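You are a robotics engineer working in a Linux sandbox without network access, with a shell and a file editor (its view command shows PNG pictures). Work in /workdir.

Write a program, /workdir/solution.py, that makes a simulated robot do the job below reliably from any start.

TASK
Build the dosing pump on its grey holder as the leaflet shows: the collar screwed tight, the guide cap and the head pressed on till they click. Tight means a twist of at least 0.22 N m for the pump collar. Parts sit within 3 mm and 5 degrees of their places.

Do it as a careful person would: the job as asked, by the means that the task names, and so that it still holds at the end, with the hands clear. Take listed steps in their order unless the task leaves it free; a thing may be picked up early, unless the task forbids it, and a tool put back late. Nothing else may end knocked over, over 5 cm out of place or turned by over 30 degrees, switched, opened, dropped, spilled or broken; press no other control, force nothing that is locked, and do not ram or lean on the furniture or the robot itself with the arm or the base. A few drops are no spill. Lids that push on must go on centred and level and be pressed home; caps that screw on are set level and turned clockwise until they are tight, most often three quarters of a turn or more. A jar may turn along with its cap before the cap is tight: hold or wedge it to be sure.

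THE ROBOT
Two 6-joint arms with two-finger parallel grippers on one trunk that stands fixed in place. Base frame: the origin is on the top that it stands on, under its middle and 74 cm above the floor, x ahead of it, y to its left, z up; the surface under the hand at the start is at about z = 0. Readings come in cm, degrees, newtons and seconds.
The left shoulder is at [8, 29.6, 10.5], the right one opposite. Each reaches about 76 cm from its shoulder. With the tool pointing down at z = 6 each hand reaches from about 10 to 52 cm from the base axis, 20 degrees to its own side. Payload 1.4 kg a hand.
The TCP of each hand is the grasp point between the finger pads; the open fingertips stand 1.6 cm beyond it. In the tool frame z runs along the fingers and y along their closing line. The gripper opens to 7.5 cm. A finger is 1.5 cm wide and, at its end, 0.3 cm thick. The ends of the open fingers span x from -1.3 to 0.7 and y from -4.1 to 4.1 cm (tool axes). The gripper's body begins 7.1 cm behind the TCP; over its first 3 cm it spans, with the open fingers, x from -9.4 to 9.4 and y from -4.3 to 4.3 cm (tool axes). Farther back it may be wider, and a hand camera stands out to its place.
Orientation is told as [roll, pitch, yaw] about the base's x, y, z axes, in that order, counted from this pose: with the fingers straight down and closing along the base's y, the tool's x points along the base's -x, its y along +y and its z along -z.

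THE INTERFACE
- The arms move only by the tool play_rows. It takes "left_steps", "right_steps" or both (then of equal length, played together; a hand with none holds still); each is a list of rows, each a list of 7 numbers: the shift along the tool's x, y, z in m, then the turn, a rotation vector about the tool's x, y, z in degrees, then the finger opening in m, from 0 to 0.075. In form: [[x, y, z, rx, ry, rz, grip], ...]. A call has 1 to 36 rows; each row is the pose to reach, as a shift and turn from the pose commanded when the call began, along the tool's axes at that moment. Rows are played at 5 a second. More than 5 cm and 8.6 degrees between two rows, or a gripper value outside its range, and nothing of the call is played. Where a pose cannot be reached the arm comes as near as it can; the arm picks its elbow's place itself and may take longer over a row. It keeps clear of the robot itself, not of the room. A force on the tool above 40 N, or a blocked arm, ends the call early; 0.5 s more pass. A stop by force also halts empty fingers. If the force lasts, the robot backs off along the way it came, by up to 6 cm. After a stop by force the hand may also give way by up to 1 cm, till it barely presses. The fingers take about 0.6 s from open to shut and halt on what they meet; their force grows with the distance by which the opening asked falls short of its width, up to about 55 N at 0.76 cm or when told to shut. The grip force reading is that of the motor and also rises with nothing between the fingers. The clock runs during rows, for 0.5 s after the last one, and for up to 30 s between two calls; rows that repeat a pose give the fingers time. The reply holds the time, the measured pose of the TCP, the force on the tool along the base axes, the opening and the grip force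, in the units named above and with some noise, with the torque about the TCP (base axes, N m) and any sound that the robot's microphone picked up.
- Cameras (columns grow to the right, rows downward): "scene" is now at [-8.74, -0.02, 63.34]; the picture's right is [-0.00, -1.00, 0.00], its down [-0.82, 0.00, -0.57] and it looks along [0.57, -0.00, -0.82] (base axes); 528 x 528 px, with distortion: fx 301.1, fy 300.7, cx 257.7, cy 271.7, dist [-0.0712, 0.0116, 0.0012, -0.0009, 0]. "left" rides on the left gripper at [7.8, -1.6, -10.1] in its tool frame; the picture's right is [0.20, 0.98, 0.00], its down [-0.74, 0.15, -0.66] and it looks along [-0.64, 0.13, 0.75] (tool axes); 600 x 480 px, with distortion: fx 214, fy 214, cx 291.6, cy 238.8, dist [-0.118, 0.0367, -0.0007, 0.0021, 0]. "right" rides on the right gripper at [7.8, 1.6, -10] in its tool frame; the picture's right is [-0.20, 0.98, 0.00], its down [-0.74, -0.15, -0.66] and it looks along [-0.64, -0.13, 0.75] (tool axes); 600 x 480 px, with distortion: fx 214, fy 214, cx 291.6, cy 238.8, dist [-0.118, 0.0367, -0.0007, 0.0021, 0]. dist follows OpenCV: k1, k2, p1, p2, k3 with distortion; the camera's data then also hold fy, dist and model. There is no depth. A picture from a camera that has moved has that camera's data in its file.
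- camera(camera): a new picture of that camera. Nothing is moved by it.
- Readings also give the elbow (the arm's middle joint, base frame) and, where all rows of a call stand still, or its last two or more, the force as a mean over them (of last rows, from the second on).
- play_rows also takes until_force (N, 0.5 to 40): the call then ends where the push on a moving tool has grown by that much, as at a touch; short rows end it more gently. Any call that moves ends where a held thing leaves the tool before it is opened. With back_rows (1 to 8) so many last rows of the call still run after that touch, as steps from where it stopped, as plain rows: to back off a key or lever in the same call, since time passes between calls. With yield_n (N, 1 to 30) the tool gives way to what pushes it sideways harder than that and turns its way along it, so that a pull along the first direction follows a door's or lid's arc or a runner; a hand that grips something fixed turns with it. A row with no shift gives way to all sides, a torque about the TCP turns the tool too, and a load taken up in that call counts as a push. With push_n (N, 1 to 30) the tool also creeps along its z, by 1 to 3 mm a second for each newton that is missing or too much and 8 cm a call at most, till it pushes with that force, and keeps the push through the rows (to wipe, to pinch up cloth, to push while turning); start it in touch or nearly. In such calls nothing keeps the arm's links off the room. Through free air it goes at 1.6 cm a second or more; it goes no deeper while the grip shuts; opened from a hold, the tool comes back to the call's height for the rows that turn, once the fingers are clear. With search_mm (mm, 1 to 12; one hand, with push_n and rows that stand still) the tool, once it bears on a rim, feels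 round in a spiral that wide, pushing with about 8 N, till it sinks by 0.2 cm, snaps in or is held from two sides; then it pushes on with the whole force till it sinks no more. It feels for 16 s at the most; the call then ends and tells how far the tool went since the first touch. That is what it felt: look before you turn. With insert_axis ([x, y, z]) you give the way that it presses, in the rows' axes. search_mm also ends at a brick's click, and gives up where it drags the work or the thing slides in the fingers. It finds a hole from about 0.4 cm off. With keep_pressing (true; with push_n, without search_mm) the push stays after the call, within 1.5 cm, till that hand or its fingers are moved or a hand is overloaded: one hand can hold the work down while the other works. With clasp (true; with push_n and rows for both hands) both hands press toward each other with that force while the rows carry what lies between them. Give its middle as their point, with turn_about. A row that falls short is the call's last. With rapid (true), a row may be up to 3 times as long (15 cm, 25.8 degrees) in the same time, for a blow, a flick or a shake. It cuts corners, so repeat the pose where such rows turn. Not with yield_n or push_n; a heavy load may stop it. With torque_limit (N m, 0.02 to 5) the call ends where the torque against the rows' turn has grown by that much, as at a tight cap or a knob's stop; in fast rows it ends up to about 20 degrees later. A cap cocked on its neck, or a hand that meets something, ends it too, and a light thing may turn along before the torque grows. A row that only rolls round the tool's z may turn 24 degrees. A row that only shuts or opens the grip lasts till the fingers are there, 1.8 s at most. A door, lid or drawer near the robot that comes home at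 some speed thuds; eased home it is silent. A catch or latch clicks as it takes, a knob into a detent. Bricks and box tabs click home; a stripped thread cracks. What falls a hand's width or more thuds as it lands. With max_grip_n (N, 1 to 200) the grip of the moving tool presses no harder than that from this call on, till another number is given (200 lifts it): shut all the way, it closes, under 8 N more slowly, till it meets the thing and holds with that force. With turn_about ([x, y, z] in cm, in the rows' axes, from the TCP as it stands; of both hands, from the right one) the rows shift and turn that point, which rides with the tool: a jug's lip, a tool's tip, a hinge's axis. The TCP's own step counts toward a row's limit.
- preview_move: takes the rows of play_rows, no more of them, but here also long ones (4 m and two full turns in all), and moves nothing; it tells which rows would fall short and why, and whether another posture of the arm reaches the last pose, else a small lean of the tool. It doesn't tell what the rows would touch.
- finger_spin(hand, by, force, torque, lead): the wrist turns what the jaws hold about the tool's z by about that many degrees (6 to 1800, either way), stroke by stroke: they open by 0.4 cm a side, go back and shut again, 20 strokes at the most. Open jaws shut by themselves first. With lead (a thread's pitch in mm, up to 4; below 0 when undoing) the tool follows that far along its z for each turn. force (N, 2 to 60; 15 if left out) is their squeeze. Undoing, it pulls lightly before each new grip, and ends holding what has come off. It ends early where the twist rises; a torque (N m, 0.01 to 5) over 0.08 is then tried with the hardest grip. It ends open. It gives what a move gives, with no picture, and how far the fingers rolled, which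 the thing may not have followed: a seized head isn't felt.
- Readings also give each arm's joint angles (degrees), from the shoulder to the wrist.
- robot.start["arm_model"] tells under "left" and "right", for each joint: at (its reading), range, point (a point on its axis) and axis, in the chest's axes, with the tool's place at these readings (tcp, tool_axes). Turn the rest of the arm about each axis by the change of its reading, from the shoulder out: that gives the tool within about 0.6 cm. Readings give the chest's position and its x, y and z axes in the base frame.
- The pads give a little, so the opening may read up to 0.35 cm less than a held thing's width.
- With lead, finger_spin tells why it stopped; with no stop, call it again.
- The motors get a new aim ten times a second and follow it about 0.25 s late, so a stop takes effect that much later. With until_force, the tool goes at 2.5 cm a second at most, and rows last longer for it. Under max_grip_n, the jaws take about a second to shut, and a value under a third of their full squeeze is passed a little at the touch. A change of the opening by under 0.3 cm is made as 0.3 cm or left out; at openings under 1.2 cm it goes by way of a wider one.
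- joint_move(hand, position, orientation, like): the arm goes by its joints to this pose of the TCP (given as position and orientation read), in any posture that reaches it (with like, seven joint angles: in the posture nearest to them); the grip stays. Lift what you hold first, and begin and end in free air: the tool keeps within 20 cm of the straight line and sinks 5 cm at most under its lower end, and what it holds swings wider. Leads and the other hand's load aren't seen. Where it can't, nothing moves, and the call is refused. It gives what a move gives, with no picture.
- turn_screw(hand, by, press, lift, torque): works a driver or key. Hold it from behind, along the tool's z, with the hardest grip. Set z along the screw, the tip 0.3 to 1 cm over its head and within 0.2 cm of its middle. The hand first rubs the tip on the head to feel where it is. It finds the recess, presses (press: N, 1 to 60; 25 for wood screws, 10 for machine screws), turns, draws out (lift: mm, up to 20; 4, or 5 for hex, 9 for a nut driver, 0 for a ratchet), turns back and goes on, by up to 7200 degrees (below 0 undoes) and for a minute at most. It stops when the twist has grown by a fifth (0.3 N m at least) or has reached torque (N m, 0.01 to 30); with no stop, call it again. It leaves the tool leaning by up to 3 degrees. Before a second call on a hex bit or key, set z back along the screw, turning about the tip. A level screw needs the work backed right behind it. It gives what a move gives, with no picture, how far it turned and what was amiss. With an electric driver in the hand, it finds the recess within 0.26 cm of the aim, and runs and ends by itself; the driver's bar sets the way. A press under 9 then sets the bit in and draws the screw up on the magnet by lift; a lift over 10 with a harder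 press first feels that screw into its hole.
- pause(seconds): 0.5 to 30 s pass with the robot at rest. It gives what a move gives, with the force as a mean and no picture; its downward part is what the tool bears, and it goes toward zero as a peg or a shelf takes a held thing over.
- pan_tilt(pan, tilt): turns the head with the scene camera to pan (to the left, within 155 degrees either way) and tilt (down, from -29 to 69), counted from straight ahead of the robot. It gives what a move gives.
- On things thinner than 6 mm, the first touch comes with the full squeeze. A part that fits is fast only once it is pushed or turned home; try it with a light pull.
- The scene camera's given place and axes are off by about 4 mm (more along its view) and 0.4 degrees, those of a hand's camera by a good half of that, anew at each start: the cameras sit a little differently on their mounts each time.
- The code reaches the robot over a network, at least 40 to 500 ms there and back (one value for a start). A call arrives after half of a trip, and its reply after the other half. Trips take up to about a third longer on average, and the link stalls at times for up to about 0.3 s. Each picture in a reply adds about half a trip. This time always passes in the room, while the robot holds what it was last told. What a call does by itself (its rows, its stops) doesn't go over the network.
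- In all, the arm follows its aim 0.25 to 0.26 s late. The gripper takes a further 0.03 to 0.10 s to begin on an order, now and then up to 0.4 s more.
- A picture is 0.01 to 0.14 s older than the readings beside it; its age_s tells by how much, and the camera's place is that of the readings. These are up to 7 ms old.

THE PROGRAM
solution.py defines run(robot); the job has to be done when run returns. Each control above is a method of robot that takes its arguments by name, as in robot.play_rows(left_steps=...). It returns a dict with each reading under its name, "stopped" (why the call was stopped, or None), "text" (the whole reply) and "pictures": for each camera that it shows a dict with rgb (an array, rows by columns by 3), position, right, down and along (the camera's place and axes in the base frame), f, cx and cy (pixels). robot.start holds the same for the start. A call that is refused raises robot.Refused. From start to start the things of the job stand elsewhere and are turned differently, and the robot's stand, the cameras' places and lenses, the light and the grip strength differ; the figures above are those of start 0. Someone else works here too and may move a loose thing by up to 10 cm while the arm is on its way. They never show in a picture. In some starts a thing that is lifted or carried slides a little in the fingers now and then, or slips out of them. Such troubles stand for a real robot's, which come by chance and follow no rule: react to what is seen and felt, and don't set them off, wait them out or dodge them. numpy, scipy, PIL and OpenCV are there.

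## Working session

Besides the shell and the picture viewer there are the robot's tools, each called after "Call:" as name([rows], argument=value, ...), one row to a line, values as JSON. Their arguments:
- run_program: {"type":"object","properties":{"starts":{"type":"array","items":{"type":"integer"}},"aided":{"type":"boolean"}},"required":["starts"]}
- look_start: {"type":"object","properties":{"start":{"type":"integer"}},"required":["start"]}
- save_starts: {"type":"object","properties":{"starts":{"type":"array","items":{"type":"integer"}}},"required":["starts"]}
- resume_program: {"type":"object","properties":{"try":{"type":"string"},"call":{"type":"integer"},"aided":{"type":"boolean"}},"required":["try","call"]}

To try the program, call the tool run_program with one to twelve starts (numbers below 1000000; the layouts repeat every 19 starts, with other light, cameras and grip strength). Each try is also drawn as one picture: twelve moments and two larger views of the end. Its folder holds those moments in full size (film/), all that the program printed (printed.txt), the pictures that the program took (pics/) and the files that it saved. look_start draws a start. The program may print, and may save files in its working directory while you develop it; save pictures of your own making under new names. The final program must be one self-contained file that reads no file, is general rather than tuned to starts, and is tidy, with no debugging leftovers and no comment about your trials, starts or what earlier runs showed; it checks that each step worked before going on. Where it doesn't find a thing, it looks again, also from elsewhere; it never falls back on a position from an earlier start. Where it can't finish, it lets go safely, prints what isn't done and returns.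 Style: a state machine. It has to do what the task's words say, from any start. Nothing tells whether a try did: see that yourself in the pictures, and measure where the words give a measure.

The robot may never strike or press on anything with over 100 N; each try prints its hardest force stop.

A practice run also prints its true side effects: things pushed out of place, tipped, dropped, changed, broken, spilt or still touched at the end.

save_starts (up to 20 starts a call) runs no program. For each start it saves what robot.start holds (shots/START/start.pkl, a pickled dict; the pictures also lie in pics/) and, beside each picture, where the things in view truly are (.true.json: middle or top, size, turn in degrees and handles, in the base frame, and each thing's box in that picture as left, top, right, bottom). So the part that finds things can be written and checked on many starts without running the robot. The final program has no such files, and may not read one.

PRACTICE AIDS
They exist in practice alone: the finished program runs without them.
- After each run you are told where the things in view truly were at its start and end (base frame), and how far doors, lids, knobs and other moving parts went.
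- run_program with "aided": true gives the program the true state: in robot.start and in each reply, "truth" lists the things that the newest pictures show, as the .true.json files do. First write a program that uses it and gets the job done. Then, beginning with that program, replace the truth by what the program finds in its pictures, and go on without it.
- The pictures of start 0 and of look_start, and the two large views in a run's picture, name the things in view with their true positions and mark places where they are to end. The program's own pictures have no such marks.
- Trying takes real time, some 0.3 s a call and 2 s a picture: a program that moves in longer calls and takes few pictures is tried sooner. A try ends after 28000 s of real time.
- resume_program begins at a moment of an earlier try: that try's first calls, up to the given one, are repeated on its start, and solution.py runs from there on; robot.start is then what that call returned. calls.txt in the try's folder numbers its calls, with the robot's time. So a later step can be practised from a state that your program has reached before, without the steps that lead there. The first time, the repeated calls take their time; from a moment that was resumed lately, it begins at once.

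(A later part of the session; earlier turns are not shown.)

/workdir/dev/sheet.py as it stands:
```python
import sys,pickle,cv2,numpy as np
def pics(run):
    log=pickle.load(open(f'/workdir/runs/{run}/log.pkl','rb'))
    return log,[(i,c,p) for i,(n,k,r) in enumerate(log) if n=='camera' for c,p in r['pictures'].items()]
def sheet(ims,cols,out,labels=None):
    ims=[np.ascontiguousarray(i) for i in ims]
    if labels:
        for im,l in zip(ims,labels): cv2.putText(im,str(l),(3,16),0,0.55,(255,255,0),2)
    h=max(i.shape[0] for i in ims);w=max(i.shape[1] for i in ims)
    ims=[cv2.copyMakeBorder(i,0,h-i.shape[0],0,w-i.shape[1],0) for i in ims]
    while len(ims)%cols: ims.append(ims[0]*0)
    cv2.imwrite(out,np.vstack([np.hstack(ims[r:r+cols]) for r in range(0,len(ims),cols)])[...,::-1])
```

View /workdir/view/a.png

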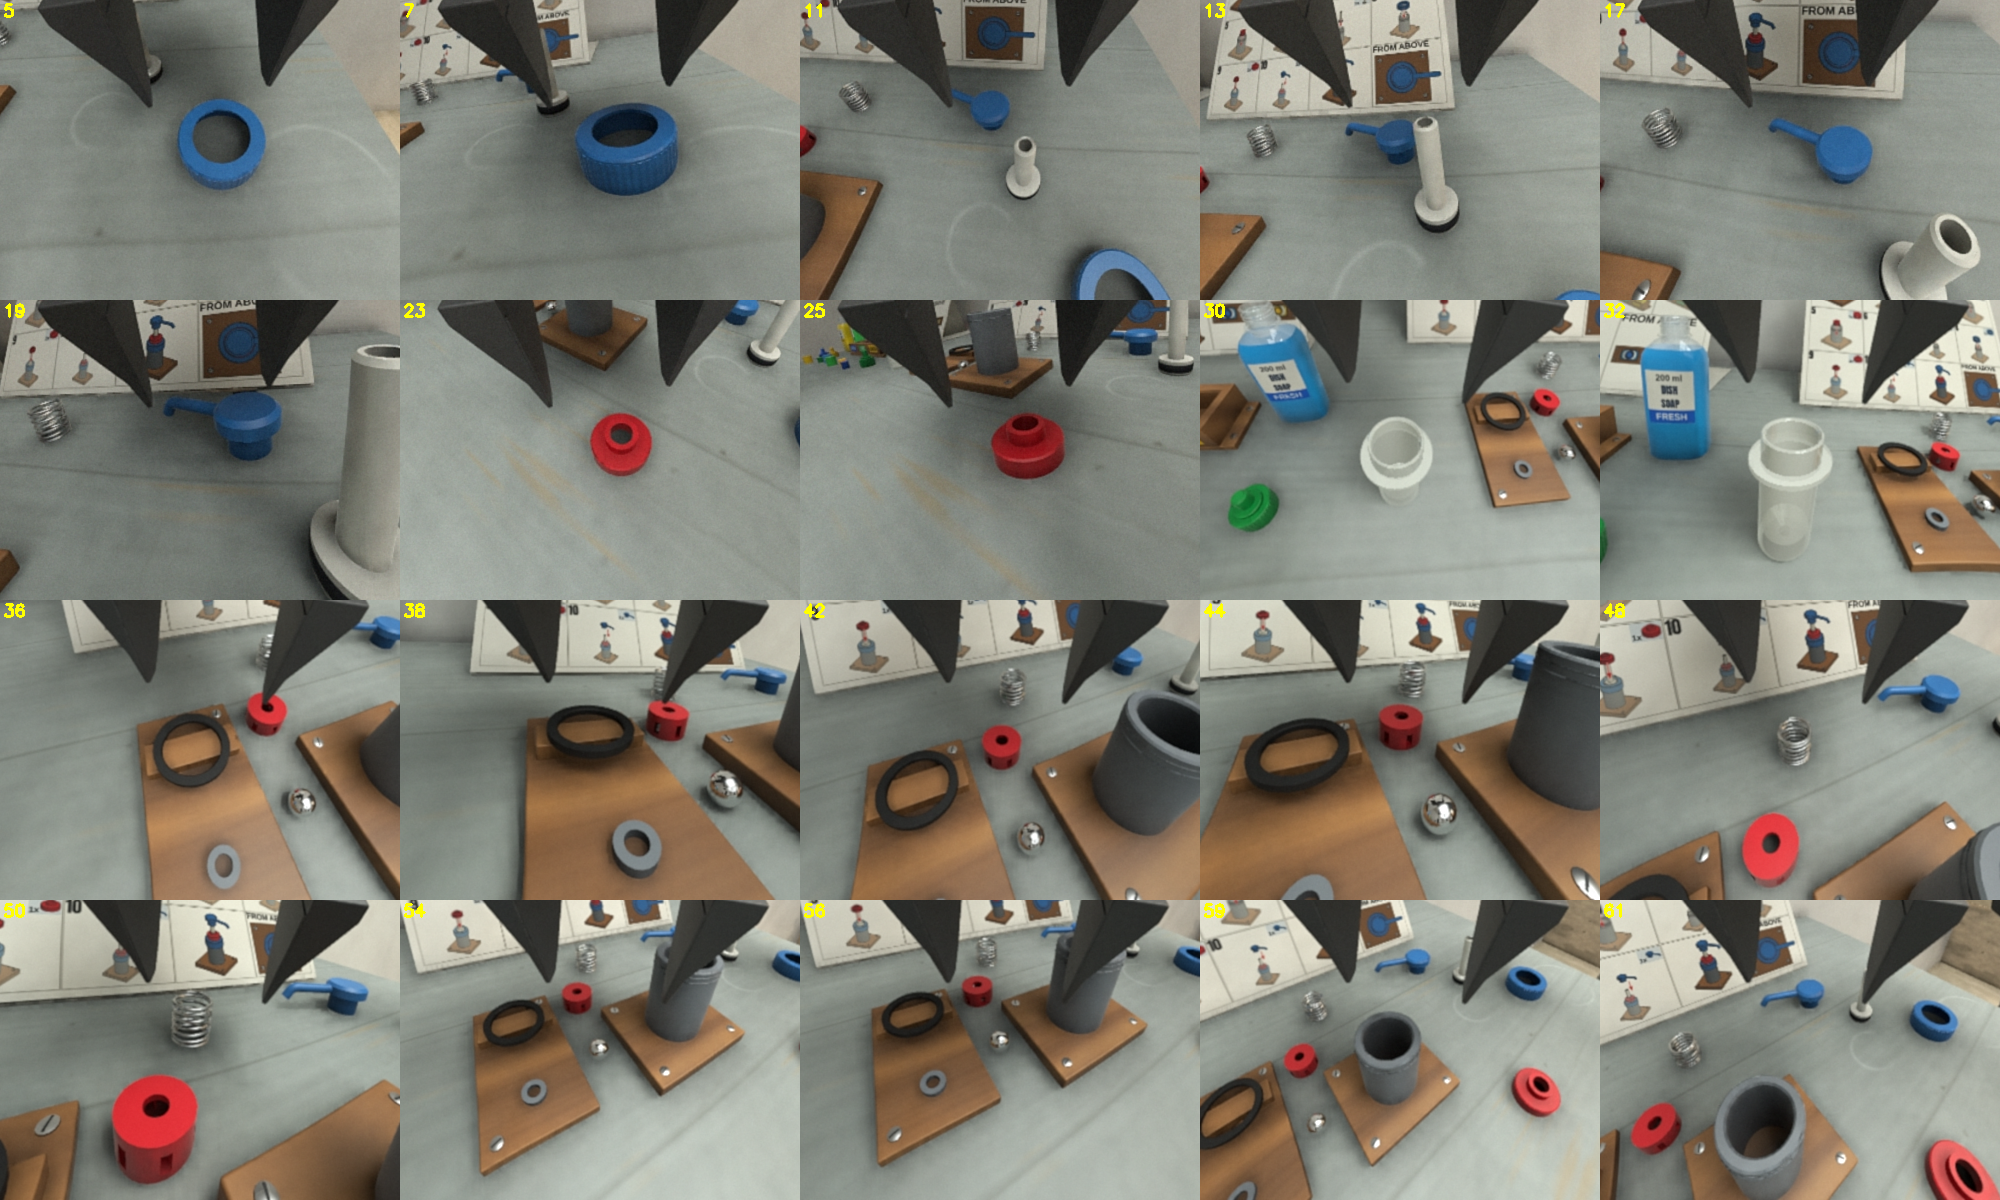

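View /workdir/view/b.png

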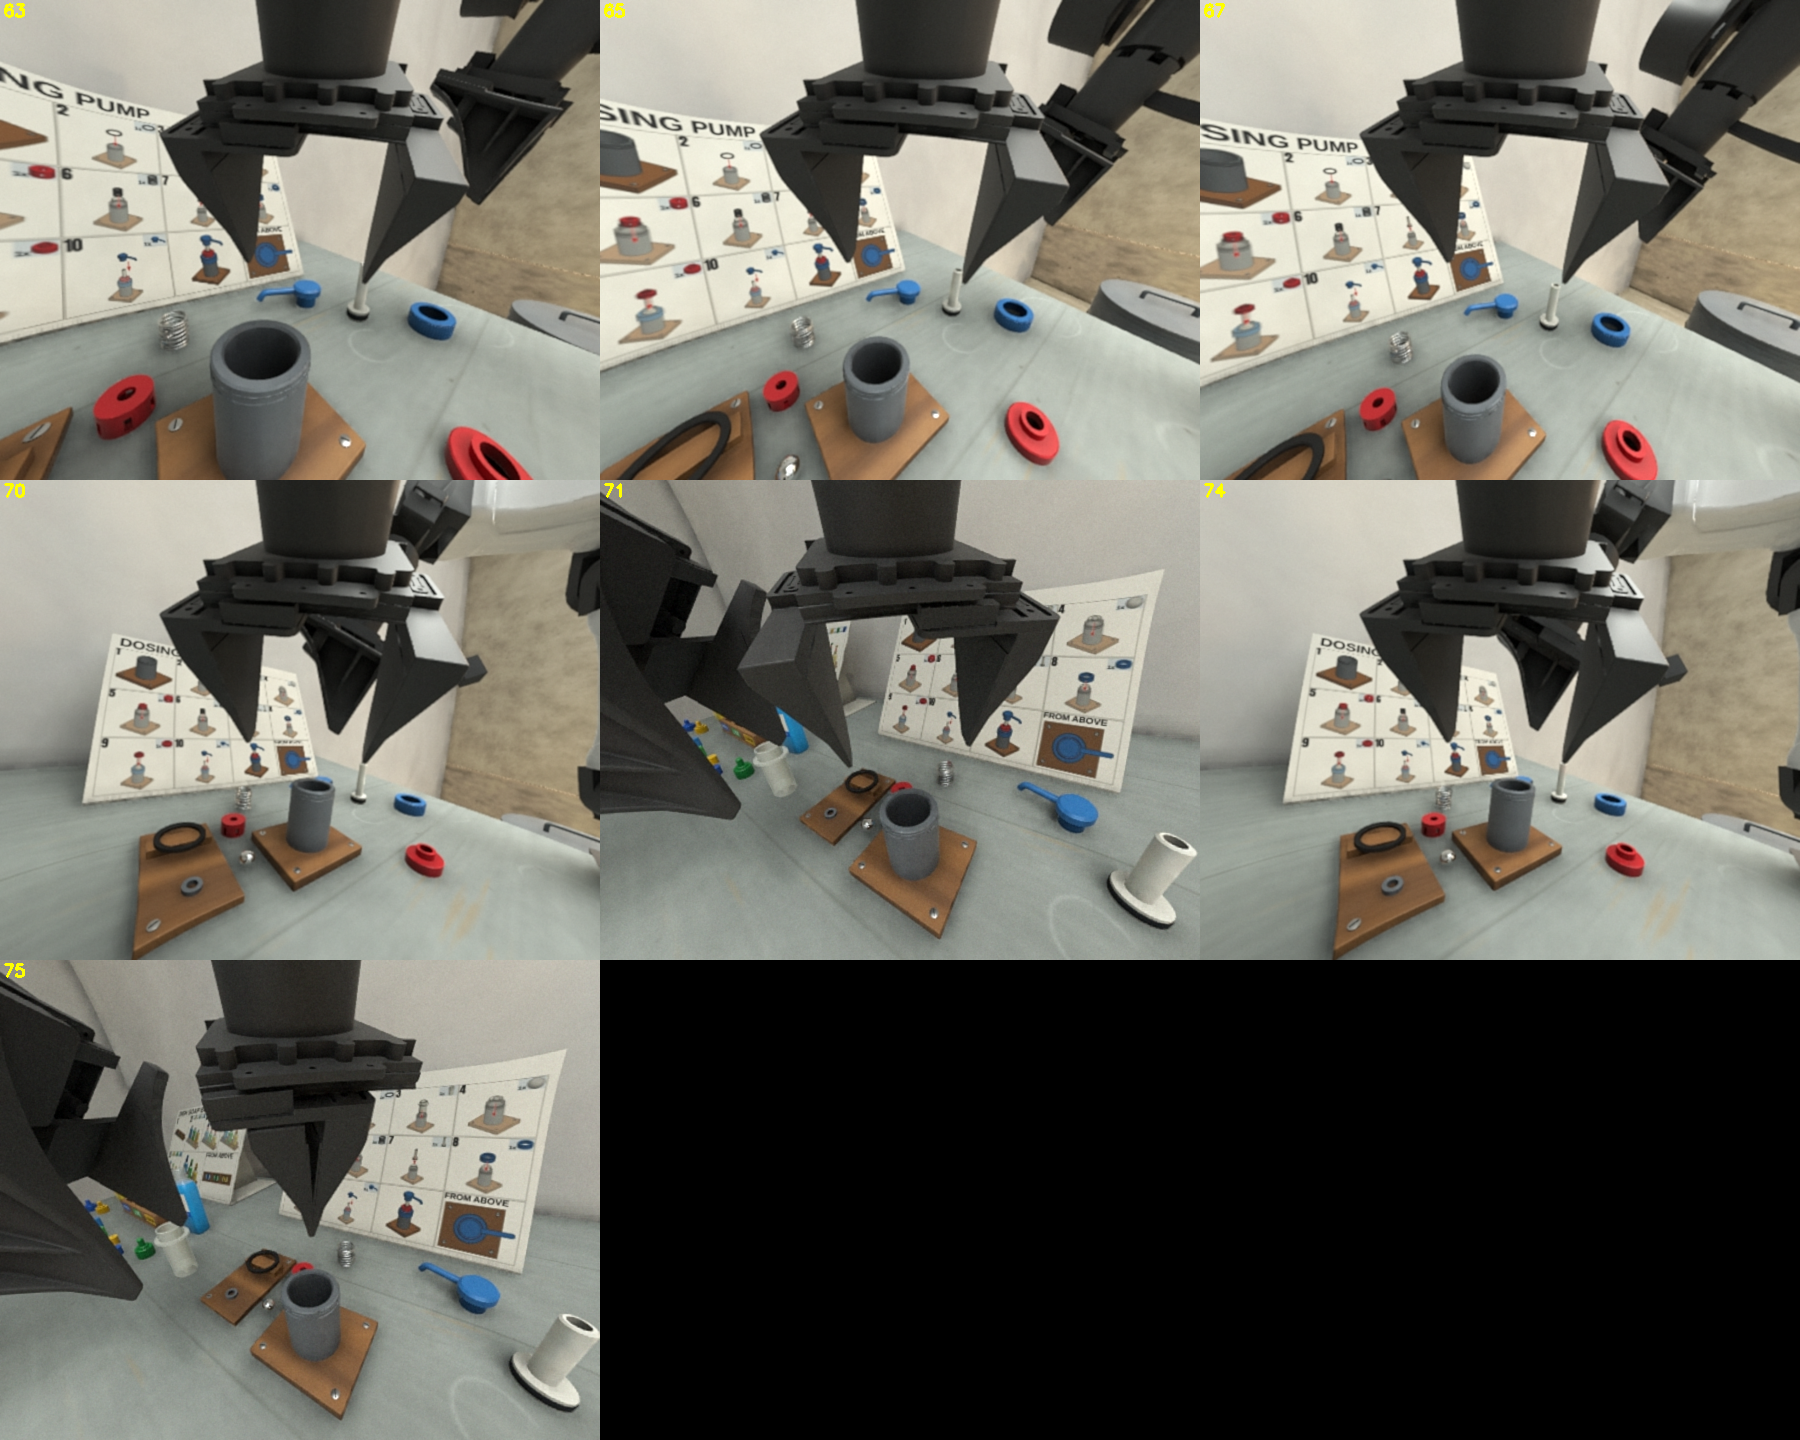

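```bash
cd /workdir; python3 -c "
import sys;sys.path.insert(0,'dev')
from sheet import *
log,P=pics('005_start0')
D={i:p['rgb'][::-1,::-1] for i,c,p in P}
def z(i,x,y,s): # x,y in the 400x300 crop coordinates
    im=D[i]; x+=100;y+=180
    return cv2.resize(im[max(0,y-s):y+s,x-s:x+s],(480,480),interpolation=cv2.INTER_CUBIC)
ims=[z(7,228,148,60),z(13,232,172,66),z(19,225,120,66),z(25,228,145,45),z(32,190,190,80),z(30,195,158,55),z(38,190,135,60),z(50,156,226,60),z(50,192,120,40),z(63,160,205,85),z(61,160,222,70),z(19,380,170,118)]
sheet(ims,4,'view/a.png')
"
```

```text
(no output)
```

View /workdir/view/a.png

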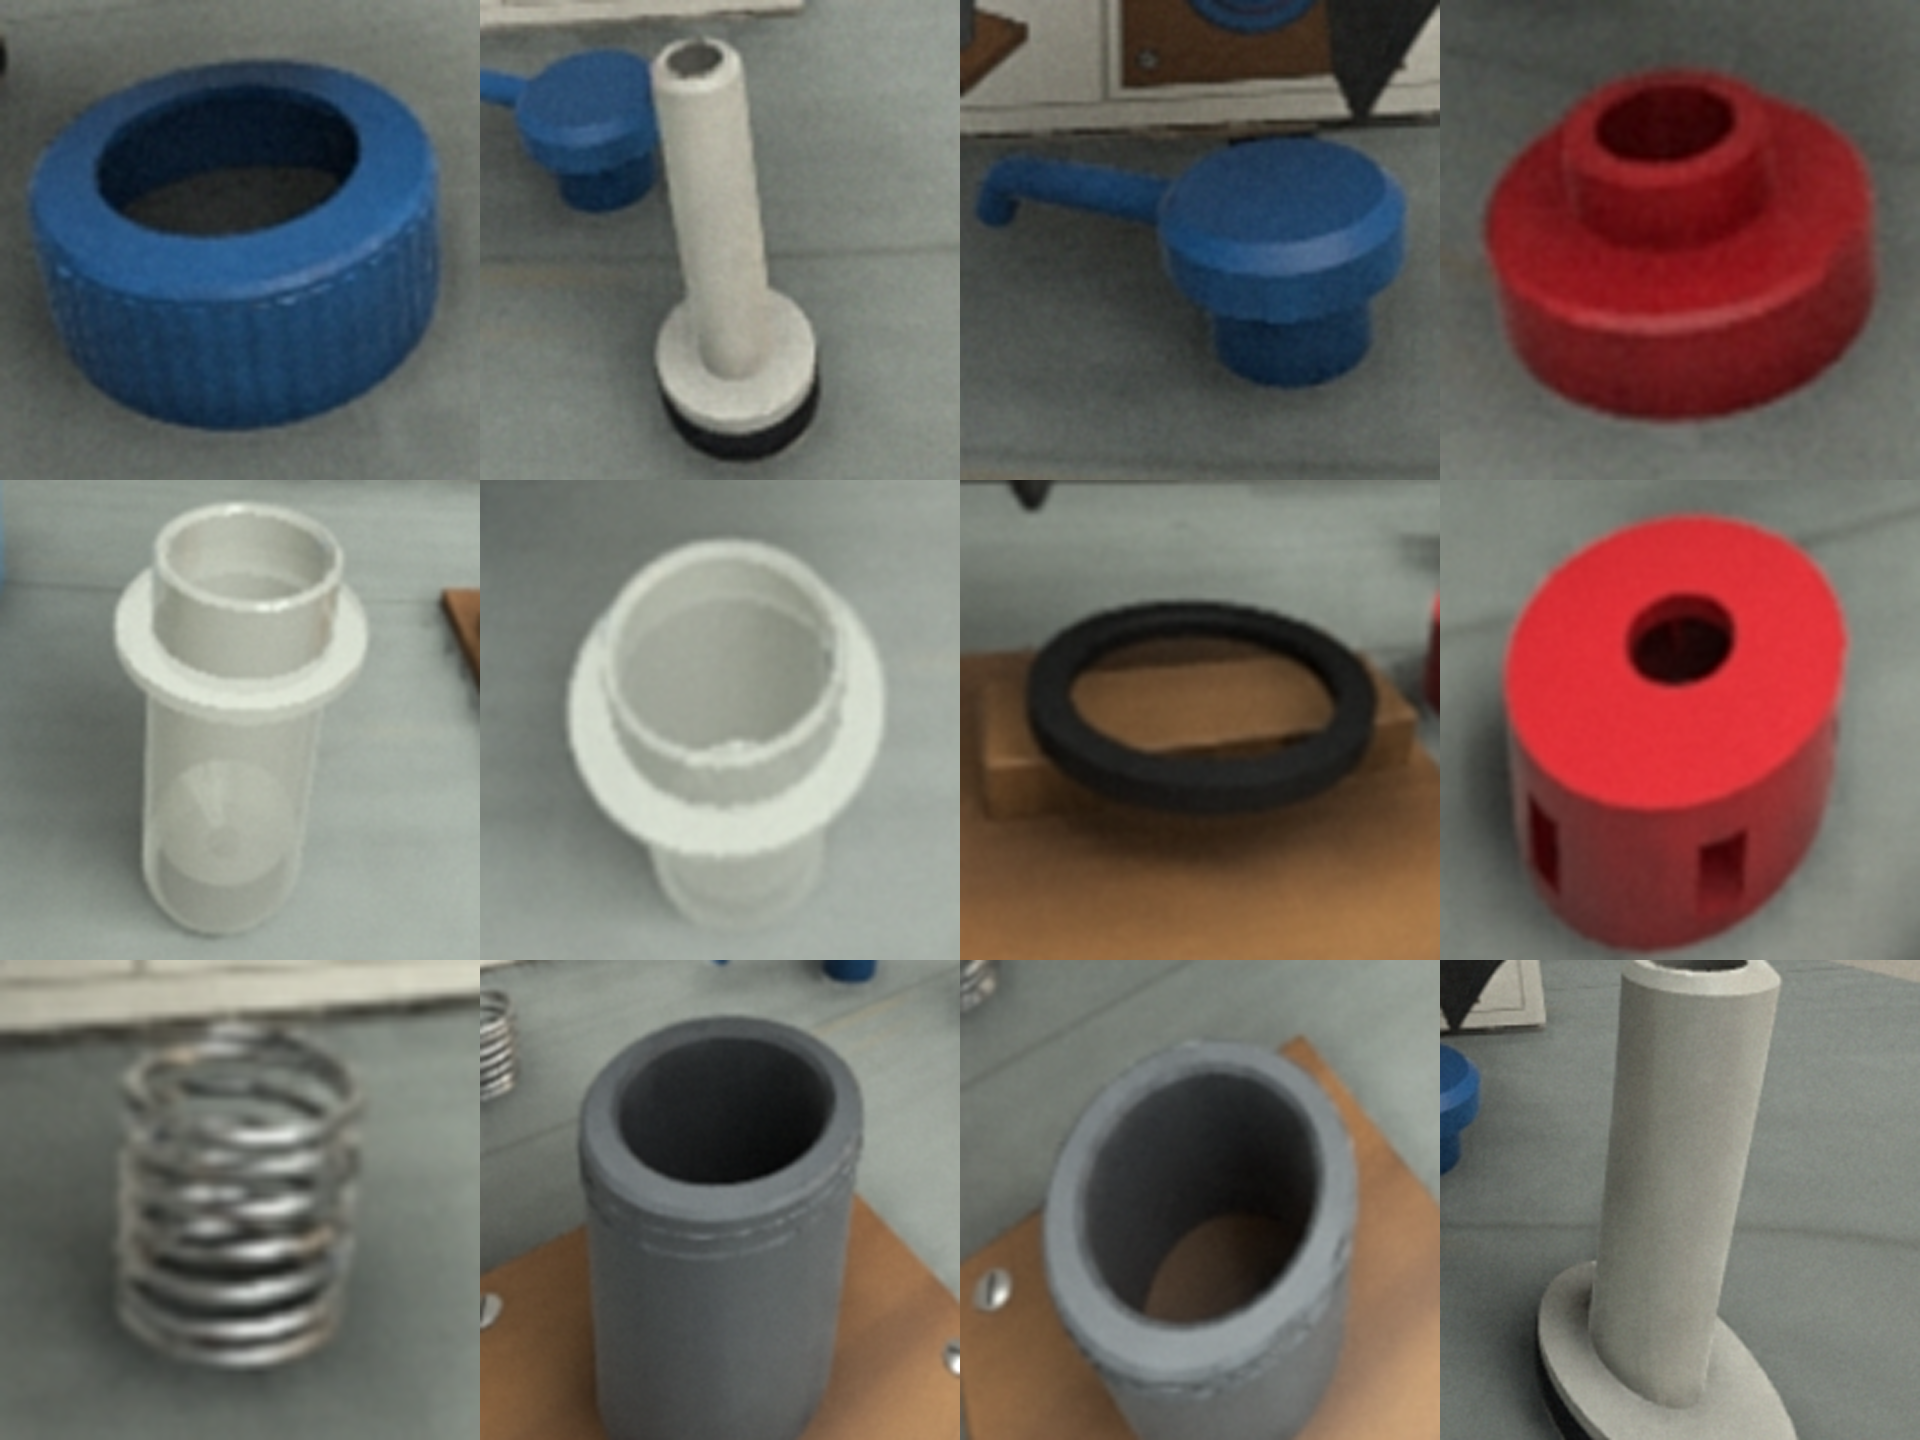

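```bash
cd /workdir; mkdir -p src; cat > src/a_geom.py <<'E'
"""Build the dosing pump on its holder with two soft arms, guided by the cameras.

Lengths are in cm and angles in degrees unless a name says otherwise.
"""
import itertools

import cv2
import numpy as np
from scipy import ndimage
from scipy.spatial.transform import Rotation

# ---------------------------------------------------------------- geometry

UP = np.array([0.0, 0.0, 1.0])
TOOL_DOWN = np.diag([-1.0, 1.0, -1.0])


def turn(vector):
    """Rotation matrix of a rotation vector in radians."""
    return cv2.Rodrigues(np.asarray(vector, float))[0]


def turn_vector(matrix):
    return Rotation.from_matrix(matrix).as_rotvec()


def about_z(degrees):
    return turn(UP * np.radians(degrees))


def unit(v):
    return v / np.maximum(np.linalg.norm(v, axis=-1, keepdims=True), 1e-12)


def wrap(degrees):
    return (degrees + 180.0) % 360.0 - 180.0


def bearing(v):
    return np.degrees(np.arctan2(v[1], v[0]))


def squared_up(matrix):
    u, _, vt = np.linalg.svd(matrix)
    return u @ vt


def tool_axes(roll, pitch, yaw):
    return Rotation.from_euler("xyz", [roll, pitch, yaw], degrees=True).as_matrix() @ TOOL_DOWN


def leaning(heading, lean):
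    """Tool axes with a level closing line and the fingers raised by lean towards heading."""
    return tool_axes(0.0, -lean, heading)


class Pose:
    def __init__(self, p=(0, 0, 0), R=None):
        self.p = np.array(p, float)
        self.R = np.eye(3) if R is None else np.array(R, float)

    def __mul__(self, other):
        return Pose(self.R @ other.p + self.p, self.R @ other.R)

    def inverse(self):
        return Pose(-self.R.T @ self.p, self.R.T)

    def to_world(self, points):
        return np.asarray(points, float) @ self.R.T + self.p

    def to_local(self, points):
        return (np.asarray(points, float) - self.p) @ self.R

    def shifted(self, shift):
        return Pose(self.p + shift, self.R)

    def stepped(self, step):
        """Shifted by step[:3] and turned about its own origin by step[3:] (world axes, radians)."""
        return Pose(self.p + step[:3], turn(step[3:]) @ self.R)

    def step_to(self, other):
        return np.r_[other.p - self.p, turn_vector(other.R @ self.R.T)]

    @property
    def tilt(self):
        return np.degrees(np.arccos(np.clip(self.R[2, 2], -1, 1)))

    @property
    def yaw(self):
        return bearing(self.R[:, 0])


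# ---------------------------------------------------------------- solids

class Lathe:
    """A solid of revolution, given by its outline as (radius, height) pairs."""

    def __init__(self, paint, outline, frame=None):
        self.paint, self.frame = paint, frame or Pose()
        self.a = np.array(outline, float)
        self.b = np.roll(self.a, -1, axis=0)
        rise = self.b[:, 1] - self.a[:, 1]
        self.flat = np.abs(rise) < 1e-9
        self.slope = (self.b[:, 0] - self.a[:, 0]) / np.where(self.flat, 1.0, rise)
        self.base = self.a[:, 0] - self.slope * self.a[:, 1]
        self.real = self.a[:, 0] + self.b[:, 0] > 0

    def cast(self, eye, rays):
        """Distance along each ray to the solid, and the face that it meets."""
        dz = rays[:, 2:3]
        flat_sq = (rays[:, :2] ** 2).sum(1, keepdims=True)
        flat_dot = (rays[:, :2] @ eye[:2])[:, None]
        eye_sq = eye[:2] @ eye[:2]
        lo, hi = np.minimum(self.a, self.b), np.maximum(self.a, self.b)
        with np.errstate(all="ignore"):
            t = (self.a[:, 1] - eye[2]) / dz
            r = np.sqrt(eye_sq + 2 * t * flat_dot + t * t * flat_sq)
            best = np.where(self.flat & (r >= lo[:, 0]) & (r <= hi[:, 0]) & (t > 0), t, np.inf)
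            r_eye = self.base + self.slope * eye[2]
            qa = flat_sq - (self.slope * dz) ** 2
            qb = flat_dot - r_eye * self.slope * dz
            root = np.sqrt(qb * qb - qa * (eye_sq - r_eye ** 2))
            for t in ((-qb - root) / qa, (-qb + root) / qa):
                z = eye[2] + t * dz
                met = self.real & ~self.flat & (z >= lo[:, 1]) & (z <= hi[:, 1]) & (t > 0)
                best = np.where(met, np.minimum(t, best), best)
        return best.min(1), best.argmin(1)

    def edges(self, eye, spacing):
        """Points and tangents of its circles and of its contour as seen from eye."""
        points, tangents = [], []
        for r, z in self.a[self.a[:, 0] > 0]:
            angle = np.linspace(0, 2 * np.pi, max(12, int(2 * np.pi * r / spacing)), endpoint=False)
            c, s = np.cos(angle), np.sin(angle)
            points.append(np.c_[r * c, r * s, 0 * c + z])
            tangents.append(np.c_[-s, c, 0 * c])
        for i in np.flatnonzero(self.real & ~self.flat):
            cosine = (self.base[i] + self.slope[i] * eye[2]) / max(np.hypot(*eye[:2]), 1e-6)
            count = int(np.linalg.norm(self.b[i] - self.a[i]) / spacing + 0.5)
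            if abs(cosine) >= 1 or count == 0:
                continue
            r, z = (self.a[i] + np.outer((np.arange(count) + 0.5) / count, self.b[i] - self.a[i])).T
            for angle in np.arctan2(eye[1], eye[0]) + np.arccos(cosine) * np.array([-1, 1]):
                c, s = np.cos(angle), np.sin(angle)
                points.append(np.c_[r * c, r * s, z])
                tangents.append(np.tile(unit(np.array([self.slope[i] * c, self.slope[i] * s, 1])), (count, 1)))
        return np.vstack(points), np.vstack(tangents)


class Block:
    def __init__(self, paint, low, high):
        self.paint, self.frame = paint, Pose()
        self.ends = np.array([low, high], float)

    def cast(self, eye, rays):
        with np.errstate(all="ignore"):
            t = (self.ends[:, None] - eye) / rays
        near, far = t.min(0), t.max(0)
        enter = near.max(1)
        return np.where((enter < far.min(1)) & (enter > 0), enter, np.inf), near.argmax(1)

    def edges(self, eye, spacing):
        points, tangents = [], []
        for axis, i, j in itertools.product(range(3), range(2), range(2)):
            low, high = self.ends[:, axis]
            count = max(1, int((high - low) / spacing))
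            line = np.zeros((count, 3))
            line[:, axis] = low + (high - low) * (np.arange(count) + 0.5) / count
            line[:, axis - 1], line[:, axis - 2] = self.ends[i, axis - 1], self.ends[j, axis - 2]
            points.append(line)
            tangents.append(np.tile(np.eye(3)[axis], (count, 1)))
        return np.vstack(points), np.vstack(tangents)


class Ball:
    def __init__(self, paint, radius):
        self.paint, self.radius, self.frame = paint, radius, Pose(UP * radius)

    def cast(self, eye, rays):
        along = -rays @ eye
        gap = self.radius ** 2 - (eye @ eye - along ** 2)
        t = along - np.sqrt(np.maximum(gap, 0))
        return np.where((gap > 0) & (t > 0), t, np.inf), np.zeros(len(rays), int)

    def edges(self, eye, spacing):
        e = unit(eye)
        u = unit(np.cross(e, [0.3, 0.5, 0.8]))
        v = np.cross(e, u)
        share = self.radius / np.linalg.norm(eye)
        angle = np.linspace(0, 2 * np.pi, 28, endpoint=False)[:, None]
        ring = u * np.cos(angle) + v * np.sin(angle)
        return self.radius * (e * share + ring * np.sqrt(1 - share ** 2)), np.cross(e, ring)


def rod(paint, start, end, radius):
    start, end = np.array(start, float), np.array(end, float)
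    length = np.linalg.norm(end - start)
    axes = Rotation.align_vectors([end - start], [UP])[0].as_matrix()
    return Lathe(paint, [(0, 0), (radius, 0), (radius, length), (0, length)], Pose(start, axes))


def ring(paint, inner, outer, low, high):
    return Lathe(paint, [(inner, low), (outer, low), (outer, high), (inner, high)])
E
python3 - <<'E'
import sys;sys.path.insert(0,'/workdir/dev')
from sheet import *
import json
# colour statistics at known places in scene pictures
def proj(p,X):
    R=np.c_[p['right'],p['down'],p['along']]; c=(np.array(X)-p['position'])@R
    K=np.array([[p['f'],0,p['cx']],[0,p['fy'],p['cy']],[0,0,1]])
    return cv2.projectPoints(c.reshape(-1,3),np.zeros(3),np.zeros(3),K,p['dist'])[0].reshape(-1,2)
def back(p,uv,z):
    K=np.array([[p['f'],0,p['cx']],[0,p['fy'],p['cy']],[0,0,1]])
    n=cv2.undistortPoints(np.array(uv,float).reshape(-1,1,2),K,p['dist']).reshape(-1,2)
    d=np.c_[n,np.ones(len(n))]@np.c_[p['right'],p['down'],p['along']].T
    return p['position']+d*((z-p['position'][2])/d[:,2:3])
p=pickle.load(open('/workdir/shots/0/start.pkl','rb'))['pictures']['scene']
f=lambda a:[((x+.5)/5-.5+130,(y+.5)/5-.5+100) for x,y in a]
np.set_printoptions(precision=2,suppress=True)
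print('base',back(p,f([(542,823),(737,821),(743,974),(536,976)]),1.0))
print('screws',back(p,f([(560,841),(717,840),(721,957),(557,957)]),1.0))
for z in (7,8,9): print('top',back(p,f([(584,815),(691,815),(637,815)]),z))
print('foot',back(p,f([(592,895),(686,895),(638,935)]),1))
print('tray',back(p,f([(339,760),(469,759),(457,957),(315,957),(386,907),(453,773),(333,943)]),.6))
print('gasket',back(p,f([(396,798)]),2.0),back(p,f([(517,777)]),1.8))
E
```

```text
base [[37.01  4.95  1.  ]
 [37.12 -5.07  1.  ]
 [28.   -5.01  1.  ]
 [27.91  4.92  1.  ]]
screws [[35.87  3.99  1.  ]
 [35.92 -4.    1.  ]
 [28.96 -3.98  1.  ]
 [28.97  3.94  1.  ]]
top [[33.07  2.53  7.  ]
 [33.06 -2.45  7.  ]
 [33.06  0.06  7.  ]]
top [[32.32  2.49  8.  ]
 [32.31 -2.41  8.  ]
 [32.32  0.06  8.  ]]
top [[31.58  2.44  9.  ]
 [31.57 -2.37  9.  ]
 [31.58  0.06  9.  ]]
foot [[32.57  2.31  1.  ]
 [32.56 -2.36  1.  ]
 [30.22  0.03  1.  ]]
tray [[41.52 15.99  0.6 ]
 [41.56  9.03  0.6 ]
 [29.22  8.83  0.6 ]
 [29.23 15.77  0.6 ]
 [32.13 12.57  0.6 ]
 [40.61  9.82  0.6 ]
 [30.03 14.98  0.6 ]]
gasket [[37.89 12.41  2.  ]] [[39.39  6.29  1.8 ]]
```

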